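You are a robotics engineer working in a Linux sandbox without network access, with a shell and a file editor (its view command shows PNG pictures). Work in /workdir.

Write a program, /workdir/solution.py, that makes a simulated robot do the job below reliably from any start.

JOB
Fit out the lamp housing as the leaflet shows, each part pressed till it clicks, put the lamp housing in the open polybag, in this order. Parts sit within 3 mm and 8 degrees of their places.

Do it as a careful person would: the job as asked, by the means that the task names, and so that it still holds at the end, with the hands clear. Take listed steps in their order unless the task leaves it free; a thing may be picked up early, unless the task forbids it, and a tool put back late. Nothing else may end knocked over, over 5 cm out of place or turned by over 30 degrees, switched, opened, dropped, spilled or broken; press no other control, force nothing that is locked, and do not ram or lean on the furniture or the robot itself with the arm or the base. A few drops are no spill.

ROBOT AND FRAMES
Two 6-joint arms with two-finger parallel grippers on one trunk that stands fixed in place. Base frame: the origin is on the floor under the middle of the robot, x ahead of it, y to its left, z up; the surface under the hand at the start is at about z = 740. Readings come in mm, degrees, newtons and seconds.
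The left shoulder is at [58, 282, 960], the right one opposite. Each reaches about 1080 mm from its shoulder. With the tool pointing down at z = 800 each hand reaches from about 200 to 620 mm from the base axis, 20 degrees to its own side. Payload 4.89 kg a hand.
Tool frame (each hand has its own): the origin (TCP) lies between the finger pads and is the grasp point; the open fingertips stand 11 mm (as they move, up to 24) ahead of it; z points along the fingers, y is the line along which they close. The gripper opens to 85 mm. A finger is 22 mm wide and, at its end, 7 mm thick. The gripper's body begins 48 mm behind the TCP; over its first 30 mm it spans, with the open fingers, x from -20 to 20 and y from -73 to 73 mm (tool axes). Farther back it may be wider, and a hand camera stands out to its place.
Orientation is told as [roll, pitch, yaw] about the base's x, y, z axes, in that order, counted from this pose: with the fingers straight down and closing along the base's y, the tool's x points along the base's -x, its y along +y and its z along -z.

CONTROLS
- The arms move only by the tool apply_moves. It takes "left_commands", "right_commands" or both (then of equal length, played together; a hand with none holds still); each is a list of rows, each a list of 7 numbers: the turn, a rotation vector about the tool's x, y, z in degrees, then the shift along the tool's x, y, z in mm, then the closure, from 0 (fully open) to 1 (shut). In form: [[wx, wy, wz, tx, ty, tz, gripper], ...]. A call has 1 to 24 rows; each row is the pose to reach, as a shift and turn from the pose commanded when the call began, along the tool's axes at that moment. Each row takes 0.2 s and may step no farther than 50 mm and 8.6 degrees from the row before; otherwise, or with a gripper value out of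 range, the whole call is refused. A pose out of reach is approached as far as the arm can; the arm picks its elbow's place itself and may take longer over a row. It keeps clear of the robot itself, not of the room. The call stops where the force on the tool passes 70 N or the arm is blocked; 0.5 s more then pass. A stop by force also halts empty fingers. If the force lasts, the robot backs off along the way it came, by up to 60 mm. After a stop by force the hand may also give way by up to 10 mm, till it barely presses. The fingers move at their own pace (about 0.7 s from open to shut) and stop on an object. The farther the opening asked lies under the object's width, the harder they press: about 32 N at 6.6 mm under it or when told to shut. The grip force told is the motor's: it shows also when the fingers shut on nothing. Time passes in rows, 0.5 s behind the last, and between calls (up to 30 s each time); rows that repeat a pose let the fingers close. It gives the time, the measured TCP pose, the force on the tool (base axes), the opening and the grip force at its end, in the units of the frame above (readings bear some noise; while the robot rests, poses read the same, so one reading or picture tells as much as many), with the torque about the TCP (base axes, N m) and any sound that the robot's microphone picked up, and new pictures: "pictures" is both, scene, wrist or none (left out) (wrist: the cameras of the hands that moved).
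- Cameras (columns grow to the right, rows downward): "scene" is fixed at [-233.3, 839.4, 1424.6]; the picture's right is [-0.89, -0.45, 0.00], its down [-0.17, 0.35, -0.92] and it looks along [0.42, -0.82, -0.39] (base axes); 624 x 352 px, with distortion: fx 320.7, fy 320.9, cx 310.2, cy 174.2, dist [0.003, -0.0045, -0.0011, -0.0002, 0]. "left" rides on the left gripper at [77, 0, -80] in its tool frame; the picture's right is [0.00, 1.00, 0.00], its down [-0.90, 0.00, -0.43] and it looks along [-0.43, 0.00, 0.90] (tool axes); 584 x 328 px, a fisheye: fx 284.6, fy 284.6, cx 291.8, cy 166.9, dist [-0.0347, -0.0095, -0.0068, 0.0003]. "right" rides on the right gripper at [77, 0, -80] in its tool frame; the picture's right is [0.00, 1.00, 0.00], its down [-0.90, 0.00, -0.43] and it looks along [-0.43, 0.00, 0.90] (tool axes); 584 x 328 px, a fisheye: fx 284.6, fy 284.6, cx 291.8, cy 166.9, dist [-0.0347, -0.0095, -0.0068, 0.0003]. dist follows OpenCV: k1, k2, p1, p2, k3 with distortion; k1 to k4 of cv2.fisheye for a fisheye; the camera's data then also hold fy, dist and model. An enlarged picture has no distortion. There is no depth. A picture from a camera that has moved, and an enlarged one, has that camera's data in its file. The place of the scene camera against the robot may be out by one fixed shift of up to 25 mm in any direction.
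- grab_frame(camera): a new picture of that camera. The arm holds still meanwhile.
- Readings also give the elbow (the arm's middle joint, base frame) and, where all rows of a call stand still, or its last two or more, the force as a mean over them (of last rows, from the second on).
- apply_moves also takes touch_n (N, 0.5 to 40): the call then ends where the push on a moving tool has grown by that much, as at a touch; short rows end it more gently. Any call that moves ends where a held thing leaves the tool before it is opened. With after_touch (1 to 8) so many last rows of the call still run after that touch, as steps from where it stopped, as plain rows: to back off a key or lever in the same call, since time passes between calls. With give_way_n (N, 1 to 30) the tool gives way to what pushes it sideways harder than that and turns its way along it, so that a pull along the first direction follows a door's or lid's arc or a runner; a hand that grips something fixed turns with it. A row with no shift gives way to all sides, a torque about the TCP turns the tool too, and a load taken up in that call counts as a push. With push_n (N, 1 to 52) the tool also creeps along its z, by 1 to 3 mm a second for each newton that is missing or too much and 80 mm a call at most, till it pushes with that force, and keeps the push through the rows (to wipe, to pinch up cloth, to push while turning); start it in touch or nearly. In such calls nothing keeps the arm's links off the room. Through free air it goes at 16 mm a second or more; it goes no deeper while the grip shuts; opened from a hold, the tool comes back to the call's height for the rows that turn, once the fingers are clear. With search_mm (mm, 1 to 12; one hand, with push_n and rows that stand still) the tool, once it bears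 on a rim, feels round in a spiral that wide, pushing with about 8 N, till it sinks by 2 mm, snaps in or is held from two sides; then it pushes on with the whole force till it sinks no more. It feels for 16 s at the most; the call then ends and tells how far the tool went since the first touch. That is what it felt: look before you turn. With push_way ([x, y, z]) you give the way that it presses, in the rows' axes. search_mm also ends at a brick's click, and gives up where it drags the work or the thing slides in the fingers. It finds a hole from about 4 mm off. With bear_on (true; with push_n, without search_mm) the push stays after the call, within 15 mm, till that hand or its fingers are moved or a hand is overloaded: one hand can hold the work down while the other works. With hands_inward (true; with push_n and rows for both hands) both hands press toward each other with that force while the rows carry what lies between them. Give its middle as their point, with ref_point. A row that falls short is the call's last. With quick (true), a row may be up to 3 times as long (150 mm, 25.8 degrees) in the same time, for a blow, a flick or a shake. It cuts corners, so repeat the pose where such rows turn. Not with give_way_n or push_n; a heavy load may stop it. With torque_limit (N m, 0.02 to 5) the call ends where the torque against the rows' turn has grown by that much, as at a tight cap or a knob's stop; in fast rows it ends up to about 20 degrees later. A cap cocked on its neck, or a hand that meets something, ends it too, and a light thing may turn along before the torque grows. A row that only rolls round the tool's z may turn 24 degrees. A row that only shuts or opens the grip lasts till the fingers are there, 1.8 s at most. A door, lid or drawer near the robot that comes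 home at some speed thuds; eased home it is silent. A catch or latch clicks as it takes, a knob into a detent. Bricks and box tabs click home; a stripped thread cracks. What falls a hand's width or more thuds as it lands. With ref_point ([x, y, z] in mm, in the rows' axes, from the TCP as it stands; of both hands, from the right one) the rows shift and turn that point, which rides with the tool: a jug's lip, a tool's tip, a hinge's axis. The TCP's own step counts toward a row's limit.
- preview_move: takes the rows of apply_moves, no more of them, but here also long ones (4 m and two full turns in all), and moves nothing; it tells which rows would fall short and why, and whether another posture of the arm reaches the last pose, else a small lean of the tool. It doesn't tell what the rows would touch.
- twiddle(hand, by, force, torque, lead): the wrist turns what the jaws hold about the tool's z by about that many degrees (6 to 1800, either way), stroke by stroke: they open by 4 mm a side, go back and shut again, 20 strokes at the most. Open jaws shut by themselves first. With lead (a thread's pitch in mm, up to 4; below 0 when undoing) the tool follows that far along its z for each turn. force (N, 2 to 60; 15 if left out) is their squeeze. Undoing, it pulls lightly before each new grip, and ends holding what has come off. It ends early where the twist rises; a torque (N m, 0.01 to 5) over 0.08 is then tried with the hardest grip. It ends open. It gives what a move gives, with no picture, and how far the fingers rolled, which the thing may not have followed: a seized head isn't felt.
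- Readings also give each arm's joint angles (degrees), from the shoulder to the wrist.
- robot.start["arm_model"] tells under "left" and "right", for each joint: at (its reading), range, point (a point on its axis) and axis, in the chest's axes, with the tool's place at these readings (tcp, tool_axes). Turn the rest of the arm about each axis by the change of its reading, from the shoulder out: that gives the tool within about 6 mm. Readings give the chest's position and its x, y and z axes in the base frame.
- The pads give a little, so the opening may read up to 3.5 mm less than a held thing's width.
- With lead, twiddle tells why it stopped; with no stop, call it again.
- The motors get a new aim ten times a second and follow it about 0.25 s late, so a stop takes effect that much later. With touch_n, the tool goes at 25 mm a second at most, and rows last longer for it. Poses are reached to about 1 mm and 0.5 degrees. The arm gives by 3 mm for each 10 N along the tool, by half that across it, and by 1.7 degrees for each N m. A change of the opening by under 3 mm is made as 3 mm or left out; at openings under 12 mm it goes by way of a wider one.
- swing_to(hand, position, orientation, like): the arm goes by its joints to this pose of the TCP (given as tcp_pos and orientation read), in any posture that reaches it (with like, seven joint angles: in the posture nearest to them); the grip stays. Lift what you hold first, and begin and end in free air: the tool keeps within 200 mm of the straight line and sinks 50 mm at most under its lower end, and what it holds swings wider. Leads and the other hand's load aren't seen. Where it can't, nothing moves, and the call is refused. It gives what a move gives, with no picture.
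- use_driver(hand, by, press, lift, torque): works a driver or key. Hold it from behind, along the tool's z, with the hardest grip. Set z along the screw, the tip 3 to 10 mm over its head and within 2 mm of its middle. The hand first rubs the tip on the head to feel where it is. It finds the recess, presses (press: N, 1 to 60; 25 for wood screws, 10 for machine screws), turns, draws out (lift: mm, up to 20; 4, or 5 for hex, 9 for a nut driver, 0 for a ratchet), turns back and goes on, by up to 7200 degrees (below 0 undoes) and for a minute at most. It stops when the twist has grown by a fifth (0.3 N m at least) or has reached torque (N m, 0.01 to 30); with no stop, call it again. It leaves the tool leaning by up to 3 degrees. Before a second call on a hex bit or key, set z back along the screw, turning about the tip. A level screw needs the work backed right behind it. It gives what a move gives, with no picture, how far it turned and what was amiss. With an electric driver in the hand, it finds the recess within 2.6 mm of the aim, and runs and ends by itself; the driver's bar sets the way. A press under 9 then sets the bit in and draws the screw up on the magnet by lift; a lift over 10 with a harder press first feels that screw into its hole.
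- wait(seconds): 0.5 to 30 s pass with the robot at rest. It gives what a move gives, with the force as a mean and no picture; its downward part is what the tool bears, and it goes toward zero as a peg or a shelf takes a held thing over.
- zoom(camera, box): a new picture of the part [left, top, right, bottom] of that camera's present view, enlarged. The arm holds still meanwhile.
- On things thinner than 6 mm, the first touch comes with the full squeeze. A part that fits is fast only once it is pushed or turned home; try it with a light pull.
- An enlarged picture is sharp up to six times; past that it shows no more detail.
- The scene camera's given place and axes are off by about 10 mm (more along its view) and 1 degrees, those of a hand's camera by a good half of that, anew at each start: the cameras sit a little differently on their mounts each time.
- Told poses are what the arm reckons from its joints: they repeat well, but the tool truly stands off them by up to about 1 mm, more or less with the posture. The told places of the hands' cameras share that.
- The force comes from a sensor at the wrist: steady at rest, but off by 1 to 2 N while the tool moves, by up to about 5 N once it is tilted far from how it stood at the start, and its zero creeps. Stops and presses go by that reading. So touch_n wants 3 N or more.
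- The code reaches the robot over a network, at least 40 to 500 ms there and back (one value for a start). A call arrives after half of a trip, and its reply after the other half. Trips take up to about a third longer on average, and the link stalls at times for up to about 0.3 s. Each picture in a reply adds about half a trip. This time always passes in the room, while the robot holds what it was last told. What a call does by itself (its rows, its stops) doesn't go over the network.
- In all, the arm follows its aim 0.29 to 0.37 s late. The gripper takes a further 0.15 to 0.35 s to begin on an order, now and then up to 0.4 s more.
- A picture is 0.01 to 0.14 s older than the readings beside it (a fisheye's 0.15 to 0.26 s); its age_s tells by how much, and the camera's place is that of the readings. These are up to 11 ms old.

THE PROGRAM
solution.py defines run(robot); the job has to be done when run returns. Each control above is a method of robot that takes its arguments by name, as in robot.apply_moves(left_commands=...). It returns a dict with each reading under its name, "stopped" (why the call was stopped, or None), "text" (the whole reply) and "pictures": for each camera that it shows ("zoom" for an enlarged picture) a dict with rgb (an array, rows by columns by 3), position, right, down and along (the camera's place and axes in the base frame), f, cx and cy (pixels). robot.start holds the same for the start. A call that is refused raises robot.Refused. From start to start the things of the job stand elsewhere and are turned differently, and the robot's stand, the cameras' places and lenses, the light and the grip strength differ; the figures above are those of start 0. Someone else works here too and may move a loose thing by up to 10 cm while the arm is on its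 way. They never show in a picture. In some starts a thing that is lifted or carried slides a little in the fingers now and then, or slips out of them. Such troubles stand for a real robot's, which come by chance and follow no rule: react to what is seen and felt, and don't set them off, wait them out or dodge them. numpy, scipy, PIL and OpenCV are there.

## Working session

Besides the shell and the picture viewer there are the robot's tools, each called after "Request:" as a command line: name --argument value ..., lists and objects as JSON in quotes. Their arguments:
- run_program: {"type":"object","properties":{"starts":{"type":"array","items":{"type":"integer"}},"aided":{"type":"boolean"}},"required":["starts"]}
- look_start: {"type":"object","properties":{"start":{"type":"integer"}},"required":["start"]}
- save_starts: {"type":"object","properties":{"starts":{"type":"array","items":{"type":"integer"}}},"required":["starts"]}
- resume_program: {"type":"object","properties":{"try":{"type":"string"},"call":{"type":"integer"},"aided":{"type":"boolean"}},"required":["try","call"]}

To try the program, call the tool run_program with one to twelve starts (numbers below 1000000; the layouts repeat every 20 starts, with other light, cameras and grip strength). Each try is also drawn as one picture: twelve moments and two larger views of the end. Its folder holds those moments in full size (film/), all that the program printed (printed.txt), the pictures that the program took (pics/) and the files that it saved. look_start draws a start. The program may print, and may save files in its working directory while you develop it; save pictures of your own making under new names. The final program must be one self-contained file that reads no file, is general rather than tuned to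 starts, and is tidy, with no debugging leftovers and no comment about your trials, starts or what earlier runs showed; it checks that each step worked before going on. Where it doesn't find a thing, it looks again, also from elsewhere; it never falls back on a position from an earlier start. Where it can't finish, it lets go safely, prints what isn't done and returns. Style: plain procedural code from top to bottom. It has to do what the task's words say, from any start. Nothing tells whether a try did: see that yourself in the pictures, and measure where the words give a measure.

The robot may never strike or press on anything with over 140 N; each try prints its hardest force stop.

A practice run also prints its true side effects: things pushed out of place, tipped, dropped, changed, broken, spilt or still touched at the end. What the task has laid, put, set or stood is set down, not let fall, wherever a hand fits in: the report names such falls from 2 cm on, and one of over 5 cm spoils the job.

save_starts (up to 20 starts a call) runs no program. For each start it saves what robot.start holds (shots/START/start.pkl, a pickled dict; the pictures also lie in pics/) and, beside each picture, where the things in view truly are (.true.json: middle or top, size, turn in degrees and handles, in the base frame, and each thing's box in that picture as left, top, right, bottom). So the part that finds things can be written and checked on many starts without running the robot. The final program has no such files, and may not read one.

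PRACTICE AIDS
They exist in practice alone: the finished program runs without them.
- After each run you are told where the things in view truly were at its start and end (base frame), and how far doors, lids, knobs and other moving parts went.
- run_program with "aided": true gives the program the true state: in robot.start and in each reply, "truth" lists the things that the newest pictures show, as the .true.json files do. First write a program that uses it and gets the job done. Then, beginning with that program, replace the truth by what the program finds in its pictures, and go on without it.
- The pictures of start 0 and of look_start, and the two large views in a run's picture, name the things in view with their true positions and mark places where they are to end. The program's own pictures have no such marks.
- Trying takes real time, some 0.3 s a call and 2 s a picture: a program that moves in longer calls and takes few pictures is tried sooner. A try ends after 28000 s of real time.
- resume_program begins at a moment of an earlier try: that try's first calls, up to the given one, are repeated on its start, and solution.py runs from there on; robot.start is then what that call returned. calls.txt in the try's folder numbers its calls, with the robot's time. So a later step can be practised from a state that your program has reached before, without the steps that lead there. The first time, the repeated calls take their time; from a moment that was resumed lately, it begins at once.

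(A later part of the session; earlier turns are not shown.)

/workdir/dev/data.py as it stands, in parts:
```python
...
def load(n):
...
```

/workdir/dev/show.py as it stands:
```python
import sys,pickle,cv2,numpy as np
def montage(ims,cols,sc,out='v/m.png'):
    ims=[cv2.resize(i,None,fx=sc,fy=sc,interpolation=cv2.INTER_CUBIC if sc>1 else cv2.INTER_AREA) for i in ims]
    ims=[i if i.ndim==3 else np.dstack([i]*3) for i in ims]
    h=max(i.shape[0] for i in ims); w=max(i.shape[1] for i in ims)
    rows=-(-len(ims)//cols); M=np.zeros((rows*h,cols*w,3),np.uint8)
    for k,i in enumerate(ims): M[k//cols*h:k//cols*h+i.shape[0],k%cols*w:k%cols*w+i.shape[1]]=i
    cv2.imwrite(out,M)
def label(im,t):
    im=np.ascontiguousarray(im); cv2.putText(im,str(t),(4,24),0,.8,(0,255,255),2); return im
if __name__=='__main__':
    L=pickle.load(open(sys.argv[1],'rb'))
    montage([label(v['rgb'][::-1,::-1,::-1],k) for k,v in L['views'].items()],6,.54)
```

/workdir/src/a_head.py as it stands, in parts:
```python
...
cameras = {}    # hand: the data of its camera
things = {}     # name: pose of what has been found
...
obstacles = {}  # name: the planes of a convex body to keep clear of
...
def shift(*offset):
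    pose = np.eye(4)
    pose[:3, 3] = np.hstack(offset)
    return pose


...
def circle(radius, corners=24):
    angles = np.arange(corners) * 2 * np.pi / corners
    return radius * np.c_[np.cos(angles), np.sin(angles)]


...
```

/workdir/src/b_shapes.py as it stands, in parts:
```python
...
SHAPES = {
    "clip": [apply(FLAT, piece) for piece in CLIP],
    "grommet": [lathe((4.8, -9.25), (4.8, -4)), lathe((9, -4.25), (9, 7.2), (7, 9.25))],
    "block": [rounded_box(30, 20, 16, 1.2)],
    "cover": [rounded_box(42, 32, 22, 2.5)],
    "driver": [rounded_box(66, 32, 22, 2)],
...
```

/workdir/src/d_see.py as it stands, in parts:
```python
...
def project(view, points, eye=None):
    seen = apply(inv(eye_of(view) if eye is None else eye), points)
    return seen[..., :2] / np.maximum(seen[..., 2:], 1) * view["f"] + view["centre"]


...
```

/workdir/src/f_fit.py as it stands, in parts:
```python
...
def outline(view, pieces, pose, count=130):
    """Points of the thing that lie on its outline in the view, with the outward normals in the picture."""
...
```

Request:
run_program --starts '[22,23,26,20]'

```text
start 22: the program ran to its end; ended at 1043 s after 542 calls; force stops 0; side effects: none; picture: runs/020_start22/film.png
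truly, at the start (base frame, mm): spring clip middle [614.0, 205.0, 747.0], turned -99.0 degrees; spring clip middle [461.0, 227.0, 747.0], turned -113.0 degrees; cable grommet middle [682.0, 386.0, 749.0], turned 147.0 degrees; terminal block middle [479.0, 98.0, 748.0], turned 4.0 degrees; terminal cover middle [573.0, 473.0, 751.0], turned 172.0 degrees; lamp driver middle [689.0, 229.0, 751.0], turned -91.0 degrees; lamp housing middle [612.0, 50.0, 802.0], turned -90.0 degrees; open polybag middle [612.0, -240.0, 779.0]
truly, at the end (base frame, mm): spring clip middle [611.0, -162.0, 765.0], turned 89.0 degrees; spring clip middle [610.0, -316.0, 765.0], turned -90.0 degrees; cable grommet middle [611.0, -239.0, 783.0], turned -124.0 degrees; terminal block middle [577.0, -239.0, 789.0], turned 89.0 degrees; terminal cover middle [577.0, -239.0, 792.0], turned -91.0 degrees; lamp driver middle [644.0, -239.0, 792.0], turned -90.0 degrees; lamp housing middle [611.0, -239.0, 772.0], turned -90.0 degrees; open polybag middle [612.0, -240.0, 778.0]
0.3] touch
 680.0    lower [-0.  0.  5.] F [-0.3, -0.8, 0.1] touch
 687.3    lower [0.1 0.7 4.7] F [0.2, -1.1, 0.2] touch
 694.3    lower [-0.6 -0.2  8.6] F [0.4, -0.8, -0.1] touch
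 701.4    lower [ 0.5 -0.1  8.4] F [0.3, -1.2, 0.6] touch
 708.4    lower [-0.3  0.6  8.4] F [-0.7, -1.3, 0.7] touch
 715.8    lower [ 0.  -0.3  4.8] F [-0.1, -1.5, 0.3] touch
 723.0    lower [ 0.3 -0.2  8.3] F [0.0, -1.4, 0.4] touch
 725.0 SEAT FAILED
 735.0    lower [-0.2 -0.5  3.5] F [0.5, -1.6, 0.7] touch
 754.1 pose cover right 0.98 (array([471.7,  78.2, 751. ]), array([  0.,  -0., 100.]), 171) views [72, 73] call 390
 754.1 plan right cost 0.9 close x tilt 0 open +10 SEAT 0
 773.7 take o 41.6 grip N 35.2 missed [-0.1  0.   0.4] call 399
 784.2 housing True [1.2 1.3] -0.1 views [75]
 793.5    lower [-0.2 -0.1  4.3] F [0.2, 0.8, 0.9] touch
 800.8    lower [-0.6  0.4  4.4] F [0.6, 0.6, 0.6] touch
 808.7    lower [-0.1 -0.2  4.6] F [-0.1, -0.2, 0.9] touch
 815.7    lower [ 0.2 -0.   6.1] F [1.2, 0.1, -0.8] touch
 823.0    lower [-0.5 -0.5  4.1] F [0.4, -0.2, 0.9] touch
 830.4    lower [-0.3  0.1  4.2] F [-0.1, -0.1, 1.6] touch
 837.8    lower [-0.1  0.7  8.2] F [0.3, 0.7, 0.6] touch
 844.9    lower [-0.1  0.2  8. ] F [0.8, 1.3, 1.0] touch
 852.0    lower [ 0.3 -0.2  7.9] F [1.4, 0.2, 0.1] touch
 859.2    lower [-0.6  0.1  6.1] F [0.8, 0.4, -0.4] touch
 861.2 SEAT FAILED
 876.5    lower [0.7 0.1 8.1] F [1.0, -0.1, 0.2] touch
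 896.4 pose cover left 0.97 (array([472.2,  79.9, 751. ]), array([ -0.,   0., 100.]), -9) views [77, 78] call 467
 896.4 plan left cost 0.7 close x tilt 0 open +10 SEAT 0
 914.4 take o 41.6 grip N 34.2 missed [-0.   0.  -0.5] call 475
 919.4 housing True [-0.6 -1.7] -0.3 views [80]
 929.0    lower [ 0.2 -0.6  1.6] F [0.0, -1.9, 0.8] touch
 936.0    ! left [578.6  51.6 840.7] F [-4.4, 0.0, 18.7] o 41.6 ['heard: snap']
 937.2 press [ 0.2 -0.5  0.1] F [-0.3, -1.8, 0.4]
 951.0 pose driver left 0.99 (array([688.6, 228.5, 751. ]), array([ -0.,   0., 100.]), -92) views [82, 83] call 498
 951.0 plan left cost 0.0 close x tilt 0 open +10 SEAT 0
 967.2 take o 66.0 grip N 34.0 missed [-0.1 -0.  -0.5] call 506
 970.2 housing True [0.1 0.5] 0.0 views [85]
 979.4    lower [-0.7 -0.1  1. ] F [0.4, -1.8, 0.8] touch
 986.4    ! left [645.5  50.3 835.7] F [-3.9, -1.8, 17.6] o 66.0 ['heard: snap']
 987.5 press [-0.5  0.8 -0.1] F [-0.1, -1.0, 1.1]
1003.0 housing True [0.  0.5] 0.4 views [87]
1034.9    lower [ 0.9  0.  -2.3] F [0.7, 0.3, -2.0] touch
1043.4 END cpu 47 calls 542

start 23: the program ran to its end; ended at 579 s after 305 calls; force stops 0; side effects: none; picture: runs/020_start23/film.png
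truly, at the start (base frame, mm): spring clip middle [596.0, 356.0, 755.0], turned -171.0 degrees; spring clip middle [746.0, 266.0, 747.0], turned 132.0 degrees; cable grommet middle [574.0, 410.0, 749.0], turned -34.0 degrees; terminal block middle [545.0, 188.0, 748.0], turned 8.0 degrees; terminal cover middle [750.0, 200.0, 751.0], turned 38.0 degrees; lamp driver middle [681.0, 441.0, 751.0], turned 153.0 degrees; lamp housing middle [712.0, 50.0, 802.0], turned -90.0 degrees; open polybag middle [712.0, -240.0, 779.0]
truly, at the end (base frame, mm): spring clip middle [708.0, -315.0, 765.0], turned -91.0 degrees; spring clip middle [709.0, -161.0, 765.0], turned 89.0 degrees; cable grommet middle [709.0, -238.0, 783.0], turned 55.0 degrees; terminal block middle [675.0, -238.0, 789.0], turned 90.0 degrees; terminal cover middle [675.0, -238.0, 792.0], turned 90.0 degrees; lamp driver middle [742.0, -238.0, 792.0], turned -90.0 degrees; lamp housing middle [709.0, -238.0, 772.0], turned -90.0 degrees; open polybag middle [712.0, -240.0, 778.0]
rray([572.8,  84.3, 744.1]), array([ -0.,   0., 100.]), 0) views [32, 33] call 120
 248.1 plan left cost 0.0 close y tilt 23 open +10 SEAT 1
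 263.0 take o 13.6 grip N 27.2 missed [ 0.1  0.  -0.1] call 128
 269.7 housing True [0.3 0.5] -0.1 views [35]
 278.6    lower [-0.2 -0.   1. ] F [0.7, 0.6, 1.4] touch
 286.3    ! left [711.8 -43.  812. ] F [-2.2, 3.7, 19.2] o 13.6 ['heard: snap']
 287.4 press [-0.   0.2 -0.7] F [0.6, 0.7, 3.1]
 302.9 pose grommet left 0.95 (array([574.9, 409.8, 749.3]), array([ -0.,   0., 100.]), 1) views [37, 38] call 153
 302.9 plan left cost 0.0 close x tilt 0 open +10 SEAT 0
 321.0 take o 17.6 grip N 27.6 missed [ 0.6  0.  -0.1] call 162
 325.3 housing True [ 0.2 -0.1] 0.0 views [40]
 333.9    lower [0.4 0.1 1.8] F [0.4, -0.3, 0.8] touch
 342.6    ! left [712.1  49.7 836.3] F [-5.2, 0.1, 21.2] o 17.6 ['heard: snap']
 343.7 press [0.2 0.5 0.2] F [0.3, -0.6, 2.5]
 356.9 pose block left 0.91 (array([544.7, 187.6, 748. ]), array([ -0.,   0., 100.]), 8) views [42, 43] call 187
 356.9 plan left cost 0.0 close x tilt 0 open +10 SEAT 0
 373.6 take o 29.9 grip N 27.5 missed [ 0.6  0.  -0.2] call 195
 378.0 housing True [0.  0.5] 0.0 views [45]
 386.7    lower [ 0.1 -0.4  1.6] F [1.0, -0.4, 1.1] touch
 393.2    ! left [677.7  50.  840.7] F [-4.8, 2.9, 17.0] o 29.9 ['heard: snap']
 394.3 press [-0.  -0.1  0.2] F [1.1, -0.3, 0.8]
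 407.2 pose cover left 0.98 (array([750.9, 198.9, 751. ]), array([ -0.,   0., 100.]), 38) views [47, 48] call 218
 407.2 plan left cost 0.0 close x tilt 0 open +10 SEAT 0
 424.0 take o 41.6 grip N 27.4 missed [ 0.1  0.  -0.1] call 226
 427.5 housing True [ 0.6 -0.1] 0.0 views [50]
 436.7    lower [-0.2 -0.5  1.3] F [0.7, 0.1, 0.7] touch
 443.2    ! left [679.3  49.7 840.3] F [-4.3, 3.6, 17.9] o 41.6 ['heard: snap']
 444.4 press [ 0.3 -0.3  0.1] F [0.7, 0.8, 0.8]
 458.8 pose driver left 0.99 (array([681.4, 440.5, 751. ]), array([  0.,  -0., 100.]), 153) views [52, 53] call 249
 458.8 plan left cost 0.0 close x tilt 0 open +10 SEAT 0
 472.9 take o 66.0 grip N 27.4 missed [-0.2  0.  -0. ] call 257
 490.7 housing True [ 0.  -0.3] 0.0 views [55, 56]
 504.4    lower [-0.  -0.3  3.6] F [0.6, -0.3, -0.7] touch
 510.8    lower [-0.4 -0.2  1.6] F [1.0, 0.4, 0.4] touch
 518.4    ! left [746.   49.4 835.9] F [-4.3, 2.9, 18.5] o 66.0 ['heard: snap']
 519.5 press [ 0.1 -0.1  0.5] F [0.9, 0.3, 2.8]
 539.2 housing True [-1.4  0.7] 0.5 views [58]
 570.4    lower [ 0.4  0.2 -0.9] F [-1.0, -0.7, -2.0] touch
 579.0 END cpu 30 calls 305

start 26: the program ran to its end; ended at 701 s after 322 calls; force stops 0; side effects: bag clip on the floor; picture: runs/020_start26/film.png
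truly, at the start (base frame, mm): spring clip middle [766.0, 134.0, 747.0], turned -88.0 degrees; cable grommet middle [531.0, 83.0, 749.0], turned -95.0 degrees; terminal block middle [757.0, 91.0, 748.0], turned 8.0 degrees; terminal cover middle [707.0, 327.0, 751.0], turned 157.0 degrees; lamp driver middle [557.0, 6.0, 751.0], turned -55.0 degrees; lamp housing middle [712.0, -50.0, 802.0], turned -90.0 degrees; open polybag middle [712.0, -340.0, 779.0]
truly, at the end (base frame, mm): spring clip middle [712.0, 24.0, 794.0], turned 89.0 degrees; cable grommet middle [531.0, 83.0, 749.0], turned -95.0 degrees; terminal block middle [757.0, 91.0, 748.0], turned 8.0 degrees; terminal cover middle [707.0, 327.0, 751.0], turned 157.0 degrees; lamp driver middle [557.0, 6.0, 751.0], turned -55.0 degrees; lamp housing middle [712.0, -53.0, 802.0], turned -90.0 degrees; open polybag middle [712.0, -340.0, 779.0]
 2.6] F [-1.0, -1.0, 2.3] touch
 289.2 pose clip right 0.93 (array([570.4, -93.9, 746.1]), array([ -2.,  -1., 100.]), 22) views [28, 29] call 141
 289.2 plan right cost 1.0 close y tilt 22 open +10 SEAT 0
 307.5 take o 13.6 grip N 29.0 missed [-0.5  0.  -0.4] call 149
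 313.1 housing True [-0.5 -3.4] 0.1 views [31]
 323.2    lower [-0.3  0.7  7.9] F [0.4, -0.4, 0.6] touch
 330.6    lower [ 0.3 -0.5  8.3] F [-0.5, -0.9, 0.8] touch
 337.6    lower [-0.4  0.4  8.1] F [0.2, -0.4, 0.4] touch
 343.5    lower [0.3 0.9 8.9] F [0.1, 0.1, 0.4] touch
 351.0    lower [-0.2  1.   2.5] F [-0.5, -0.9, 1.1] touch
 359.1    ! right [711.9  42.4 813.4] F [-3.6, -3.7, 16.2] o 13.6 ['heard: snap']
 360.5 press [0.3 0.6 0.8] F [-0.8, -0.8, 0.6]
 387.3 pose clip left 0.86 (array([876.8,  74.8, 746.9]), array([ -0., 100.,   0.]), -27) views [33, 34] call 193
 387.3 plan left cost 4.0 close x tilt 0 open +10 roll 50 to [572. -95.] next right
 405.8 take o 40.2 grip N 28.5 missed [ 0.5  0.  -0. ] call 201
 409.0    ! left [649.8 -43.8 891.8] F [-1.0, -1.0, 0.5] o 0.0 ['stopped in row 11 (left hand): the held thing left the tool; the commanded pose is now the measured one']
 438.6 pose clip left 0.95 (array([565.7,  59. , 742. ]), array([-18.,   1., -98.]), -29) views [38, 39] call 214
 438.6 plan left cost 19.5 close y tilt 10 open +10 roll 0 to [572. -95.] next left
 458.4 take o 13.6 grip N 29.1 missed [ 0.2 -0.   0.1] call 222
 467.4    lower [-0.4  0.   0.6] F [-0.4, -0.7, 1.9] touch
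 482.6 pose clip left 0.93 (array([571.9, -94.4, 742.7]), array([-18.,   1., -98.]), 1) views [42, 43] call 233
 482.6 plan left cost 4.0 close y tilt 50 open +10 roll 108 to [597. 355.] next right
 506.0 take o 13.6 grip N 29.0 missed [ 0.2 -0.   0.1] call 242
 511.1    ! left [413.8 125.9 809.4] F [-2.8, -2.3, 1.8] o 0.0 ['heard: thud', 'stopped in row 20 (left hand): the held thing left the tool; the commanded pose is now the measured one']
 547.8 pose clip left 0.57 (array([532.9,  83.8, 746.3]), array([-67.,  60., -43.]), 61) views [48, 49] call 257
 598.2 pose clip left 0.09 (array([714.9,  59.5, 736.6]), array([-12.,  -3., -99.]), 153) views [59, 60] call 281
 640.9 pose clip left 0.20 (array([709.2,  68. , 723.9]), array([-48., -88.,   5.]), 10) views [67, 68] call 299
 691.1 pose clip left 0.57 (array([533.7,  84.3, 745.8]), array([-42.,  34., -84.]), 40) views [76, 77] call 319
Not done: fitting the clip, grommet, block, cover, driver, and bagging the housing.
 700.6 END cpu 44 calls 322

start 20: the program ran to its end; ended at 656 s after 305 calls; force stops 0; side effects: none; picture: runs/020_start20/film.png
truly, at the start (base frame, mm): spring clip middle [637.0, 334.0, 747.0], turned -128.0 degrees; spring clip middle [560.0, 12.0, 747.0], turned -160.0 degrees; cable grommet middle [842.0, 173.0, 749.0], turned -3.0 degrees; terminal block middle [537.0, 101.0, 748.0], turned 16.0 degrees; terminal cover middle [748.0, 328.0, 751.0], turned 179.0 degrees; lamp driver middle [784.0, 206.0, 751.0], turned -82.0 degrees; lamp housing middle [712.0, 0.0, 802.0], turned -90.0 degrees; open polybag middle [712.0, -290.0, 779.0]
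truly, at the end (base frame, mm): spring clip middle [710.0, -363.0, 765.0], turned -90.0 degrees; spring clip middle [710.0, -209.0, 765.0], turned 90.0 degrees; cable grommet middle [710.0, -286.0, 783.0], turned 86.0 degrees; terminal block middle [676.0, -286.0, 789.0], turned 90.0 degrees; terminal cover middle [676.0, -286.0, 792.0], turned 90.0 degrees; lamp driver middle [743.0, -286.0, 792.0], turned -90.0 degrees; lamp housing middle [710.0, -286.0, 772.0], turned -90.0 degrees; open polybag middle [712.0, -290.0, 778.0]
.]), 80) views [32, 33] call 122
 286.6 plan right cost 1.3 close y tilt 24 open +10 SEAT 1
 304.8 take o 13.7 grip N 43.4 missed [0.6 0.  0.4] call 130
 314.1 housing True [0.9 0.7] 0.3 views [35]
 320.3    lower [ 0.3  0.6 13.8] F [-0.8, -0.2, -0.2] touch
 327.7    lower [0.5 0.6 5.3] F [0.2, -1.0, -0.2] touch
 335.8    lower [ 0.3  0.  -0.2] F [-0.1, -0.7, 0.6] touch
 345.5    ! right [713.4 -90.6 810.5] F [-4.6, -2.3, 18.3] o 13.7 ['heard: snap']
 346.9 press [ 0.3  0.8 -1.8] F [-0.5, -0.4, 2.2]
 368.2 pose grommet left 0.94 (array([841.4, 172.9, 749.3]), array([  0.,   0., 100.]), 0) views [37, 38] call 163
 368.2 plan left cost 0.0 close x tilt 0 open +10 SEAT 0
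 387.2 take o 18.1 grip N 44.5 missed [0.  0.  0.4] call 171
 392.1 housing True [0.3 0.7] 0.4 views [40]
 402.9    lower [0.1 0.3 1.2] F [0.2, 0.1, 0.5] touch
 415.3    ! left [712.4   1.4 835. ] F [-6.0, 3.1, 23.4] o 18.1 ['heard: snap']
 416.7 press [ 0.2 -0.1 -0.6] F [-0.7, 0.2, 2.3]
 432.1 pose block left 0.91 (array([536.1, 100.6, 748. ]), array([ -0.,   0., 100.]), 16) views [42, 43] call 197
 432.1 plan left cost 0.0 close x tilt 0 open +10 SEAT 0
 451.2 take o 30.0 grip N 43.9 missed [0.2 0.  0. ] call 205
 455.7 housing True [ 0.1 -0.1] 0.1 views [45]
 466.6    lower [0.1 0.1 1.3] F [0.0, -0.7, 0.9] touch
 474.9    ! left [678.    0.8 840.3] F [-4.3, 1.8, 16.3] o 30.0 ['heard: snap']
 476.3 press [-0.1 -0.1 -0.1] F [-0.8, 0.1, 2.8]
 492.5 pose cover left 0.98 (array([747.9, 327.5, 751. ]), array([  0.,   0., 100.]), 179) views [47, 48] call 228
 492.5 plan left cost 0.0 close x tilt 0 open +10 SEAT 0
 510.1 take o 41.6 grip N 43.7 missed [ 0.2  0.  -0.1] call 236
 515.0 housing True [-0.  -0.3] -0.1 views [50]
 526.0    lower [0.1 0.1 1.4] F [0.1, -0.5, 1.3] touch
 535.8    ! left [678.3   0.9 840.1] F [-3.6, 2.0, 18.9] o 41.6 ['heard: snap']
 537.2 press [ 0.2  0.1 -0.1] F [0.3, -0.2, 2.6]
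 552.7 pose driver left 0.99 (array([783. , 205.5, 751. ]), array([ -0.,   0., 100.]), -82) views [52, 53] call 260
 552.7 plan left cost 0.0 close x tilt 0 open +10 SEAT 0
 570.5 take o 65.9 grip N 43.1 missed [-0.4  0.  -0.1] call 268
 573.7 housing True [-0.1  0.3] -0.2 views [55]
 584.4    lower [-0.4 -0.4  1.3] F [0.0, 0.0, 0.4] touch
 594.1    ! left [745.5   1.4 835.5] F [-3.9, 1.9, 17.7] o 65.9 ['heard: snap']
 595.5 press [-0.1 -0.2  0.1] F [-0.5, -0.2, 2.5]
 613.1 housing True [0.7 0.8] 0.0 views [57]
 646.8    lower [ 0.3 -0.7  4.9] F [0.0, -0.1, 0.1] touch
 656.2 END cpu 30 calls 305
```

```bash
cd /workdir && head -34 runs/020_start26/printed.txt | cut -c1-210; echo; grep -v "lower" runs/020_start22/printed.txt | head -40| cut -c1-190; grep lower runs/020_start22/printed.txt | awk '{print $1,$3,$4,$5,$6}' | head -40 | tr '\n' ';'; echo; head -24 runs/020_start20/printed.txt | cut -c1-190
```

```text
  90.8 survey True {'housing': ([712.0, -50.0], 0), 'leaflet': ([957.0, -57.0], -5), 'bag': ([718.0, -337.0], 0), 'rack': ([610.0, 190.0], 0)} [('clip', [877.0, 76.0]), ('clip', [767.0, 134.0]), ('block', [758.
 114.1 pose clip left 0.91 (array([766. , 132.6, 746.9]), array([ -0., 100.,   0.]), -40) views [19, 20] call 48
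 114.1 plan left cost 4.4 close x tilt 0 open +10 roll 50 to [572. -95.] next left
 131.6 take o 40.2 grip N 22.6 missed [-0.1  0.  -0.2] call 56
 141.9    lower [-0.4  0.1  0.8] F [-0.8, -1.8, 1.2] touch
 160.9 pose clip left 0.91 (array([571.8, -90.7, 746.6]), array([ -8.,   2., 100.]), 22) views [23, 24] call 68
 160.9 plan left cost 0.0 close y tilt 19 open +10 SEAT 0
 177.8 take o 13.6 grip N 28.8 missed [-0.2  0.   0.1] call 76
 183.4 housing True [0.6 0.3] -0.2 views [26]
 193.3    lower [-0.3  0.5  8.4] F [-0.1, -0.2, 0.3] touch
 200.2    lower [-0.1 -0.1  8.3] F [-0.2, -1.1, 1.4] touch
 205.7    lower [ 0.2 -0.1  8.4] F [0.1, -0.2, 1.3] touch
 212.6    lower [-0.3 -0.6  8. ] F [0.1, -0.3, 2.1] touch
 219.7    lower [ 0.5 -0.3  6.5] F [0.2, -0.5, 0.3] touch
 226.6    lower [-0.2  0.5  8.2] F [-0.1, -0.5, 1.2] touch
 233.8    lower [0.4 0.1 6.4] F [-0.7, -0.3, 0.8] touch
 240.9    lower [-0.3  0.1  7.5] F [0.3, -0.1, 1.4] touch
 247.9    lower [ 0.2 -0.1  6.7] F [0.6, -0.4, 0.7] touch
 254.9    lower [-0.2  0.2  6.7] F [-0.1, -0.2, -0.1] touch
 257.1 SEAT FAILED
 268.4    lower [-0.4 -0.4  2.6] F [-1.0, -1.0, 2.3] touch
 289.2 pose clip right 0.93 (array([570.4, -93.9, 746.1]), array([ -2.,  -1., 100.]), 22) views [28, 29] call 141
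 289.2 plan right cost 1.0 close y tilt 22 open +10 SEAT 0
 307.5 take o 13.6 grip N 29.0 missed [-0.5  0.  -0.4] call 149
 313.1 housing True [-0.5 -3.4] 0.1 views [31]
 323.2    lower [-0.3  0.7  7.9] F [0.4, -0.4, 0.6] touch
 330.6    lower [ 0.3 -0.5  8.3] F [-0.5, -0.9, 0.8] touch
 337.6    lower [-0.4  0.4  8.1] F [0.2, -0.4, 0.4] touch
 343.5    lower [0.3 0.9 8.9] F [0.1, 0.1, 0.4] touch
 351.0    lower [-0.2  1.   2.5] F [-0.5, -0.9, 1.1] touch
 359.1    ! right [711.9  42.4 813.4] F [-3.6, -3.7, 16.2] o 13.6 ['heard: snap']
 360.5 press [0.3 0.6 0.8] F [-0.8, -0.8, 0.6]
 387.3 pose clip left 0.86 (array([876.8,  74.8, 746.9]), array([ -0., 100.,   0.]), -27) views [33, 34] call 193
 387.3 plan left cost 4.0 close x tilt 0 open +10 roll 50 to [572. -95.] next right

  81.8 survey True {'housing': ([612.0, 49.0], 0), 'leaflet': ([793.0, 232.0], -15), 'bag': ([613.0, -238.0], -1), 'rack': ([509.0, 290.0], 0)} [('grommet', [683.0, 387.0]), ('driver', [691.
 103.2 pose clip left 0.91 (array([460. , 225.8, 746.9]), array([ -0., 100.,   0.]), -65) views [19, 20] call 48
 103.2 plan left cost 4.0 close x tilt 0 open +10 roll 50 to [472.   4.] next left
 119.4 take o 40.4 grip N 34.9 missed [0.4 0.  0.4] call 56
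 124.0    ! left [467.   13.  802.7] F [0.0, 1.4, 0.1] o 0.8 ['stopped in row 20 (left hand): the held thing left the tool; the commanded pose is now the measured one']
 142.8 pose clip left 0.94 (array([427.4, -61.8, 741.4]), array([-16.,   1., -99.]), 103) views [23, 24] call 66
 142.8 plan left cost 14.8 close y tilt 16 open +10 roll 0 to [472.   4.] next left
 160.2 take o 13.6 grip N 34.8 missed [0.2 0.  0.2] call 74
 181.7 pose clip left 0.94 (array([471.6,   4.8, 741.3]), array([-17.,  -3., -99.]), 103) views [27, 28] call 85
 181.7 NO PLAN
 198.2 pose clip left 0.91 (array([613. , 203.7, 746.9]), array([ -0., 100.,   0.]), -51) views [31, 32] call 93
 198.2 plan left cost 4.0 close x tilt 0 open +10 roll 50 to [622. 304.] next left
 215.0 take o 40.0 grip N 35.3 missed [0.6 0.  0.5] call 101
 237.3 pose clip left 0.94 (array([625.2, 306.8, 744.1]), array([ -0.,   0., 100.]), -50) views [35, 36] call 112
 237.3 plan left cost 0.0 close y tilt 23 open +10 SEAT 0
 255.8 take o 13.6 grip N 34.9 missed [-0.3  0.  -0.8] call 120
 262.5 housing True [-0.7  0.4] -0.7 views [38]
 278.6    ! left [612.3 143.4 812.5] F [-2.6, -0.1, 16.0] o 13.6 ['heard: snap']
 279.8 press [ 0.1  0.  -0.5] F [0.2, -0.1, 0.5]
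 296.1 pose clip left 0.94 (array([471.6,   4.8, 741.4]), array([-17.,  -7., -98.]), 103) views [40, 41] call 144
 296.1 plan left cost 15.8 close y tilt 16 open +10 roll 0 to [597. 229.] next left
 313.4 take o 13.6 grip N 34.9 missed [-0.2  0.  -0.6] call 152
 337.1 pose clip left 0.94 (array([598.3, 229.9, 740.3]), array([-15.,  -2., -99.]), 99) views [44, 45] call 163
 337.1 plan left cost 15.5 close y tilt 16 open +10 roll 0 to [472.   4.] next left
 356.8 take o 13.6 grip N 34.6 missed [ 0.5  0.  -0.3] call 171
 390.3 pose clip left 0.94 (array([471.3,   5.2, 741.2]), array([-18.,   1., -98.]), -52) views [48, 49] call 184
 390.3 plan left cost 5.0 close y tilt 35 open +10 roll 108 to [622. 304.] next left
 407.0 take o 13.6 grip N 34.7 missed [-0.2  0.  -0.2] call 192
 434.4 pose clip left 0.95 (array([632.4, 313.4, 744.1]), array([  0.,  -0., 100.]), -142) views [52, 53] call 204
 434.4 plan left cost 0.0 close y tilt 24 open +10 SEAT 1
 455.9 take o 13.6 grip N 34.6 missed [-0.5  0.   0.2] call 213
 461.1 housing True [0.6 1.4] 0.1 views [55]
 478.5    ! left [611.3 -42.1 811.5] F [-4.3, 2.4, 21.6] o 13.6 ['heard: snap']
 479.7 press [ 0.4 -0.2 -0.6] F [0.1, -1.7, 1.0]
 497.3 pose grommet left 0.95 (array([682.1, 386.2, 749.3]), array([  0.,   0., 100.]), -1) views [57, 58] call 238
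 497.3 plan left cost 0.0 close x tilt 0 open +10 SEAT 0
 516.3 take o 17.6 grip N 34.6 missed [0.6 0.  0. ] call 247
 521.9 housing True [-0.4 -0.3] -0.4 views [60]
 540.6    ! left [611.1  50.7 835.2] F [-5.2, -0.5, 22.2] o 17.6 ['heard: snap']
 541.7 press [ 0.1  0.4 -1. ] F [-0.6, -0.6, 0.6]
167.7 [ 0. 0.3 -0.;223.7 [-0.2 0.3 0.8] F;271.7 [0.1 0.3 1.3] F;322.3 [ 0.4 -0.2 0.5];372.1 [ 0.2 -0.1 -1.3];419.8 [0.1 0.5 0. ];470.3 [-0.2 0.3 0.9] F;531.3 [ 0.2 -0.2 1.;585.9 [0.3 0.1 3.7] F;592.4 [0.1 0.1 3.5] F;599.0 [-0.1 0.1 3.1] F;658.4 [ 0.3 -0.3 5.;665.7 [-0.3 0.7 4.6] F;672.7 [ 0.2 -0. 8.7];680.0 [-0. 0. 5.] F;687.3 [0.1 0.7 4.7] F;694.3 [-0.6 -0.2 8.6] F;701.4 [ 0.5 -0.1 8.4];708.4 [-0.3 0.6 8.4] F;715.8 [ 0. -0.3 4.8];723.0 [ 0.3 -0.2 8.3];735.0 [-0.2 -0.5 3.5] F;793.5 [-0.2 -0.1 4.3] F;800.8 [-0.6 0.4 4.4] F;808.7 [-0.1 -0.2 4.6] F;815.7 [ 0.2 -0. 6.1];823.0 [-0.5 -0.5 4.1] F;830.4 [-0.3 0.1 4.2] F;837.8 [-0.1 0.7 8.2] F;844.9 [-0.1 0.2 8. ];852.0 [ 0.3 -0.2 7.9];859.2 [-0.6 0.1 6.1] F;876.5 [0.7 0.1 8.1] F;929.0 [ 0.2 -0.6 1.6];979.4 [-0.7 -0.1 1. ];1034.9 [ 0.9 0. -2.3];
  93.9 survey True {'housing': ([712.0, 1.0], 0), 'leaflet': ([913.0, 26.0], 8), 'bag': ([710.0, -288.0], 0), 'rack': ([609.0, 240.0], 0)} [('grommet', [844.0, 173.0]), ('driver', [785.0, 20
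 118.7 pose clip left 0.92 (array([557.8,  11.6, 746.9]), array([  0., 100.,   0.]), -112) views [19, 20] call 48
 118.7 plan left cost 4.0 close x tilt 0 open +10 roll 50 to [572. -69.] next left
 137.7 take o 40.3 grip N 43.4 missed [-0.1  0.  -0.8] call 56
 151.0    lower [0.1 0.2 0.7] F [0.2, -0.7, 2.4] touch
 171.0 pose clip left 0.94 (array([571.2, -67.2, 744.1]), array([  0.,   0., 100.]), 43) views [23, 24] call 69
 171.0 plan left cost 0.0 close y tilt 24 open +10 SEAT 0
 189.1 take o 13.7 grip N 43.4 missed [-0.   0.  -0.4] call 77
 194.3 housing True [-0.9 -0.7] 0.1 views [26]
 205.3    lower [-0.2 -0.3  1.2] F [-0.2, -1.1, 0.8] touch
 215.0    ! left [711.3  92.2 812.3] F [-3.4, 0.3, 18.8] o 13.7 ['heard: snap']
 216.4 press [ 0.1 -1.  -0.5] F [-0.9, -1.3, 3.0]
 233.4 pose clip left 0.90 (array([636.2, 332.8, 745.4]), array([   5.,   -4., -100.]), -128) views [28, 29] call 101
 233.4 plan left cost 4.3 close y tilt 42 open +10 roll 108 to [572.  31.] next right
 251.2 take o 13.7 grip N 43.5 missed [-0.   0.  -0.4] call 109
 265.9    lower [-0.1 -0.1  1.2] F [0.4, -2.6, 1.5] touch
 286.6 pose clip right 0.92 (array([576. ,  47.9, 744.1]), array([  0.,   0., 100.]), 80) views [32, 33] call 122
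 286.6 plan right cost 1.3 close y tilt 24 open +10 SEAT 1
 304.8 take o 13.7 grip N 43.4 missed [0.6 0.  0.4] call 130
 314.1 housing True [0.9 0.7] 0.3 views [35]
 320.3    lower [ 0.3  0.6 13.8] F [-0.8, -0.2, -0.2] touch
 327.7    lower [0.5 0.6 5.3] F [0.2, -1.0, -0.2] touch
 335.8    lower [ 0.3  0.  -0.2] F [-0.1, -0.7, 0.6] touch
 345.5    ! right [713.4 -90.6 810.5] F [-4.6, -2.3, 18.3] o 13.7 ['heard: snap']
```

View /workdir/runs/020_start23/film.png

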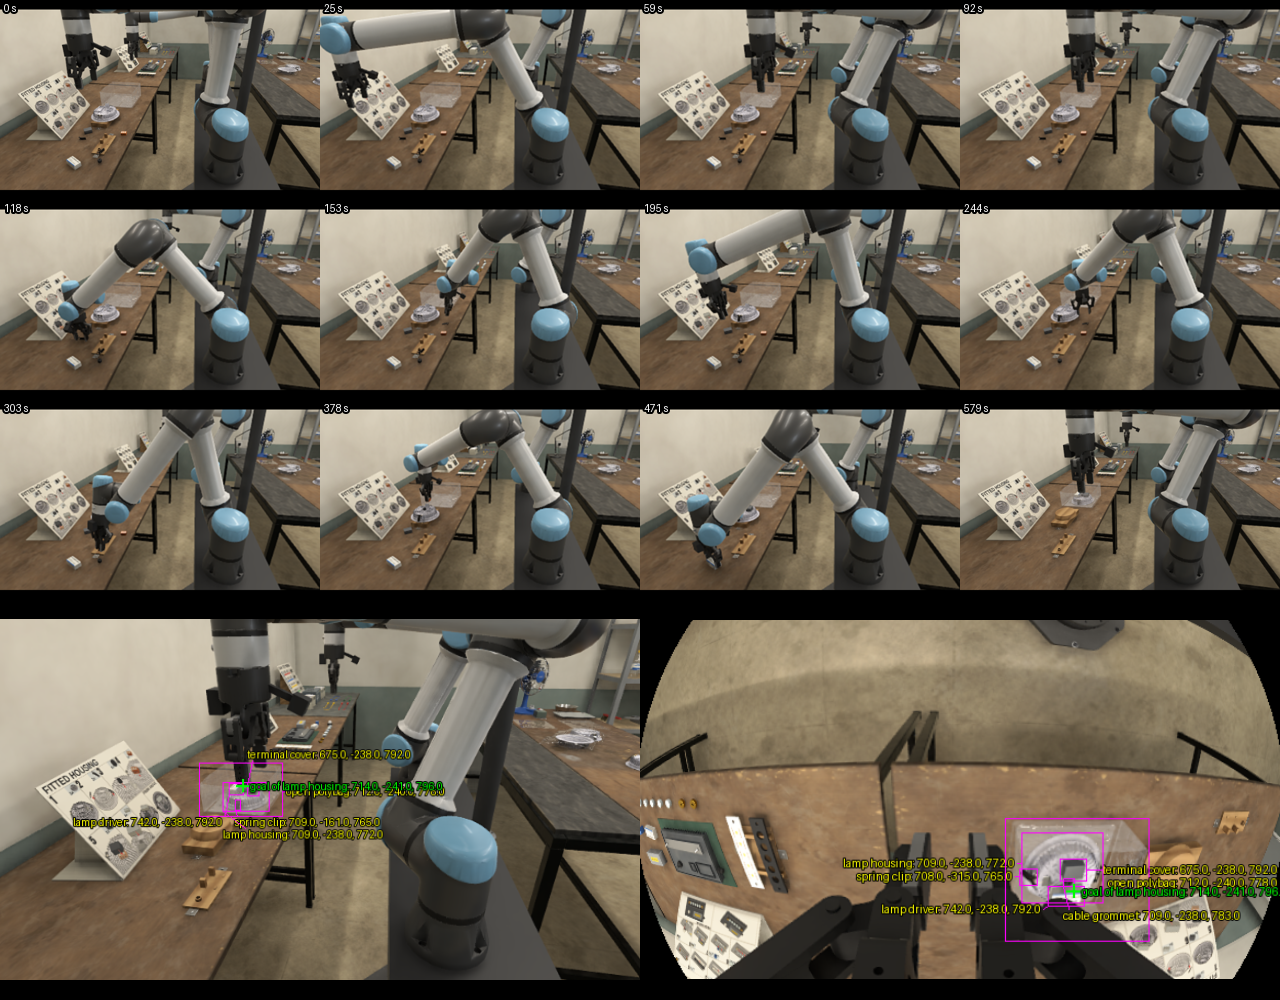

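```bash
cd /workdir && cat > dev/ev.py <<'E'
import sys,pickle,glob,time
sys.path.insert(0,'dev')
from show import *
exec(''.join(open(f).read() for f in sorted(glob.glob('src/[a-y]_*.py'))))
np.set_printoptions(precision=2,suppress=True,linewidth=170)
def bgr(v): return np.ascontiguousarray(v['rgb'][...,::-1])
def overlay(v,pieces,pose,im=None,col=(0,255,0)):
    if im is None: im=(255*(bgr(v)/255)**.7).astype(np.uint8)
    for u,w in project(v,outline(v,pieces,pose,200)[0]): cv2.circle(im,(int(round(u)),int(round(w))),1,col,-1)
    return im
def getlog(r,s): return pickle.load(open(f'runs/{r:03d}_start{s}/log.pkl','rb'))
def view(L,n):
    v=dict(L['views'][n]); v['rgb']=cv2.imdecode(v['rgb'],1); return v
def restore(snap):
    things.clear(); things.update(snap['things']); cameras.update(snap['cameras']); obstacles.clear()
    for k,v in snap['obstacles'].items(): obstacles[k]=[ConvexHull(p) for p in v]
def crop(v,im,p,r):
    u,w=project(v,p); h=r*v['f']/norm(p-v['told'][:3,3])
    return cv2.warpAffine(im,np.float32([[150/h,0,150-u*150/h],[0,150/h,150-w*150/h]]),(300,300),flags=cv2.INTER_CUBIC)
def show(L,e,tag=''):
    what,kind,ns,part,s,P,snap=e; restore(snap); out=[]
    for n in ns:
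        v=view(L,n)
        if what=='housing':
            if kind is None: out.append(label(cv2.resize(bgr(v),(300,300)),f'{tag}{n}')); continue
            pose=v['tool']@inv(P)
        else: pose=P if P is not None else shift(part['middle'])
        out.append(label(crop(v,overlay(v,SHAPES[kind],pose),pose[:3,3],48 if kind=='driver' else 34),f'{tag}{n}'))
    return out
if __name__=='__main__':
    ims=[]
    for a in sys.argv[1:]:
        r,s,sel=a.split(':'); L=getlog(int(r),s)
        for e in L['events']:
            if sel==e[0] or sel==e[0]+e[1].__str__() or any(str(n) in sel.split(',') for n in e[2]): ims+=show(L,e,s+'/')
    montage(ims,min(6,len(ims)),1)
E
python3 dev/ev.py 20:26:23,26,28,31,38 20:22:housing 20:20:35,32
```

```text
(no output)
```

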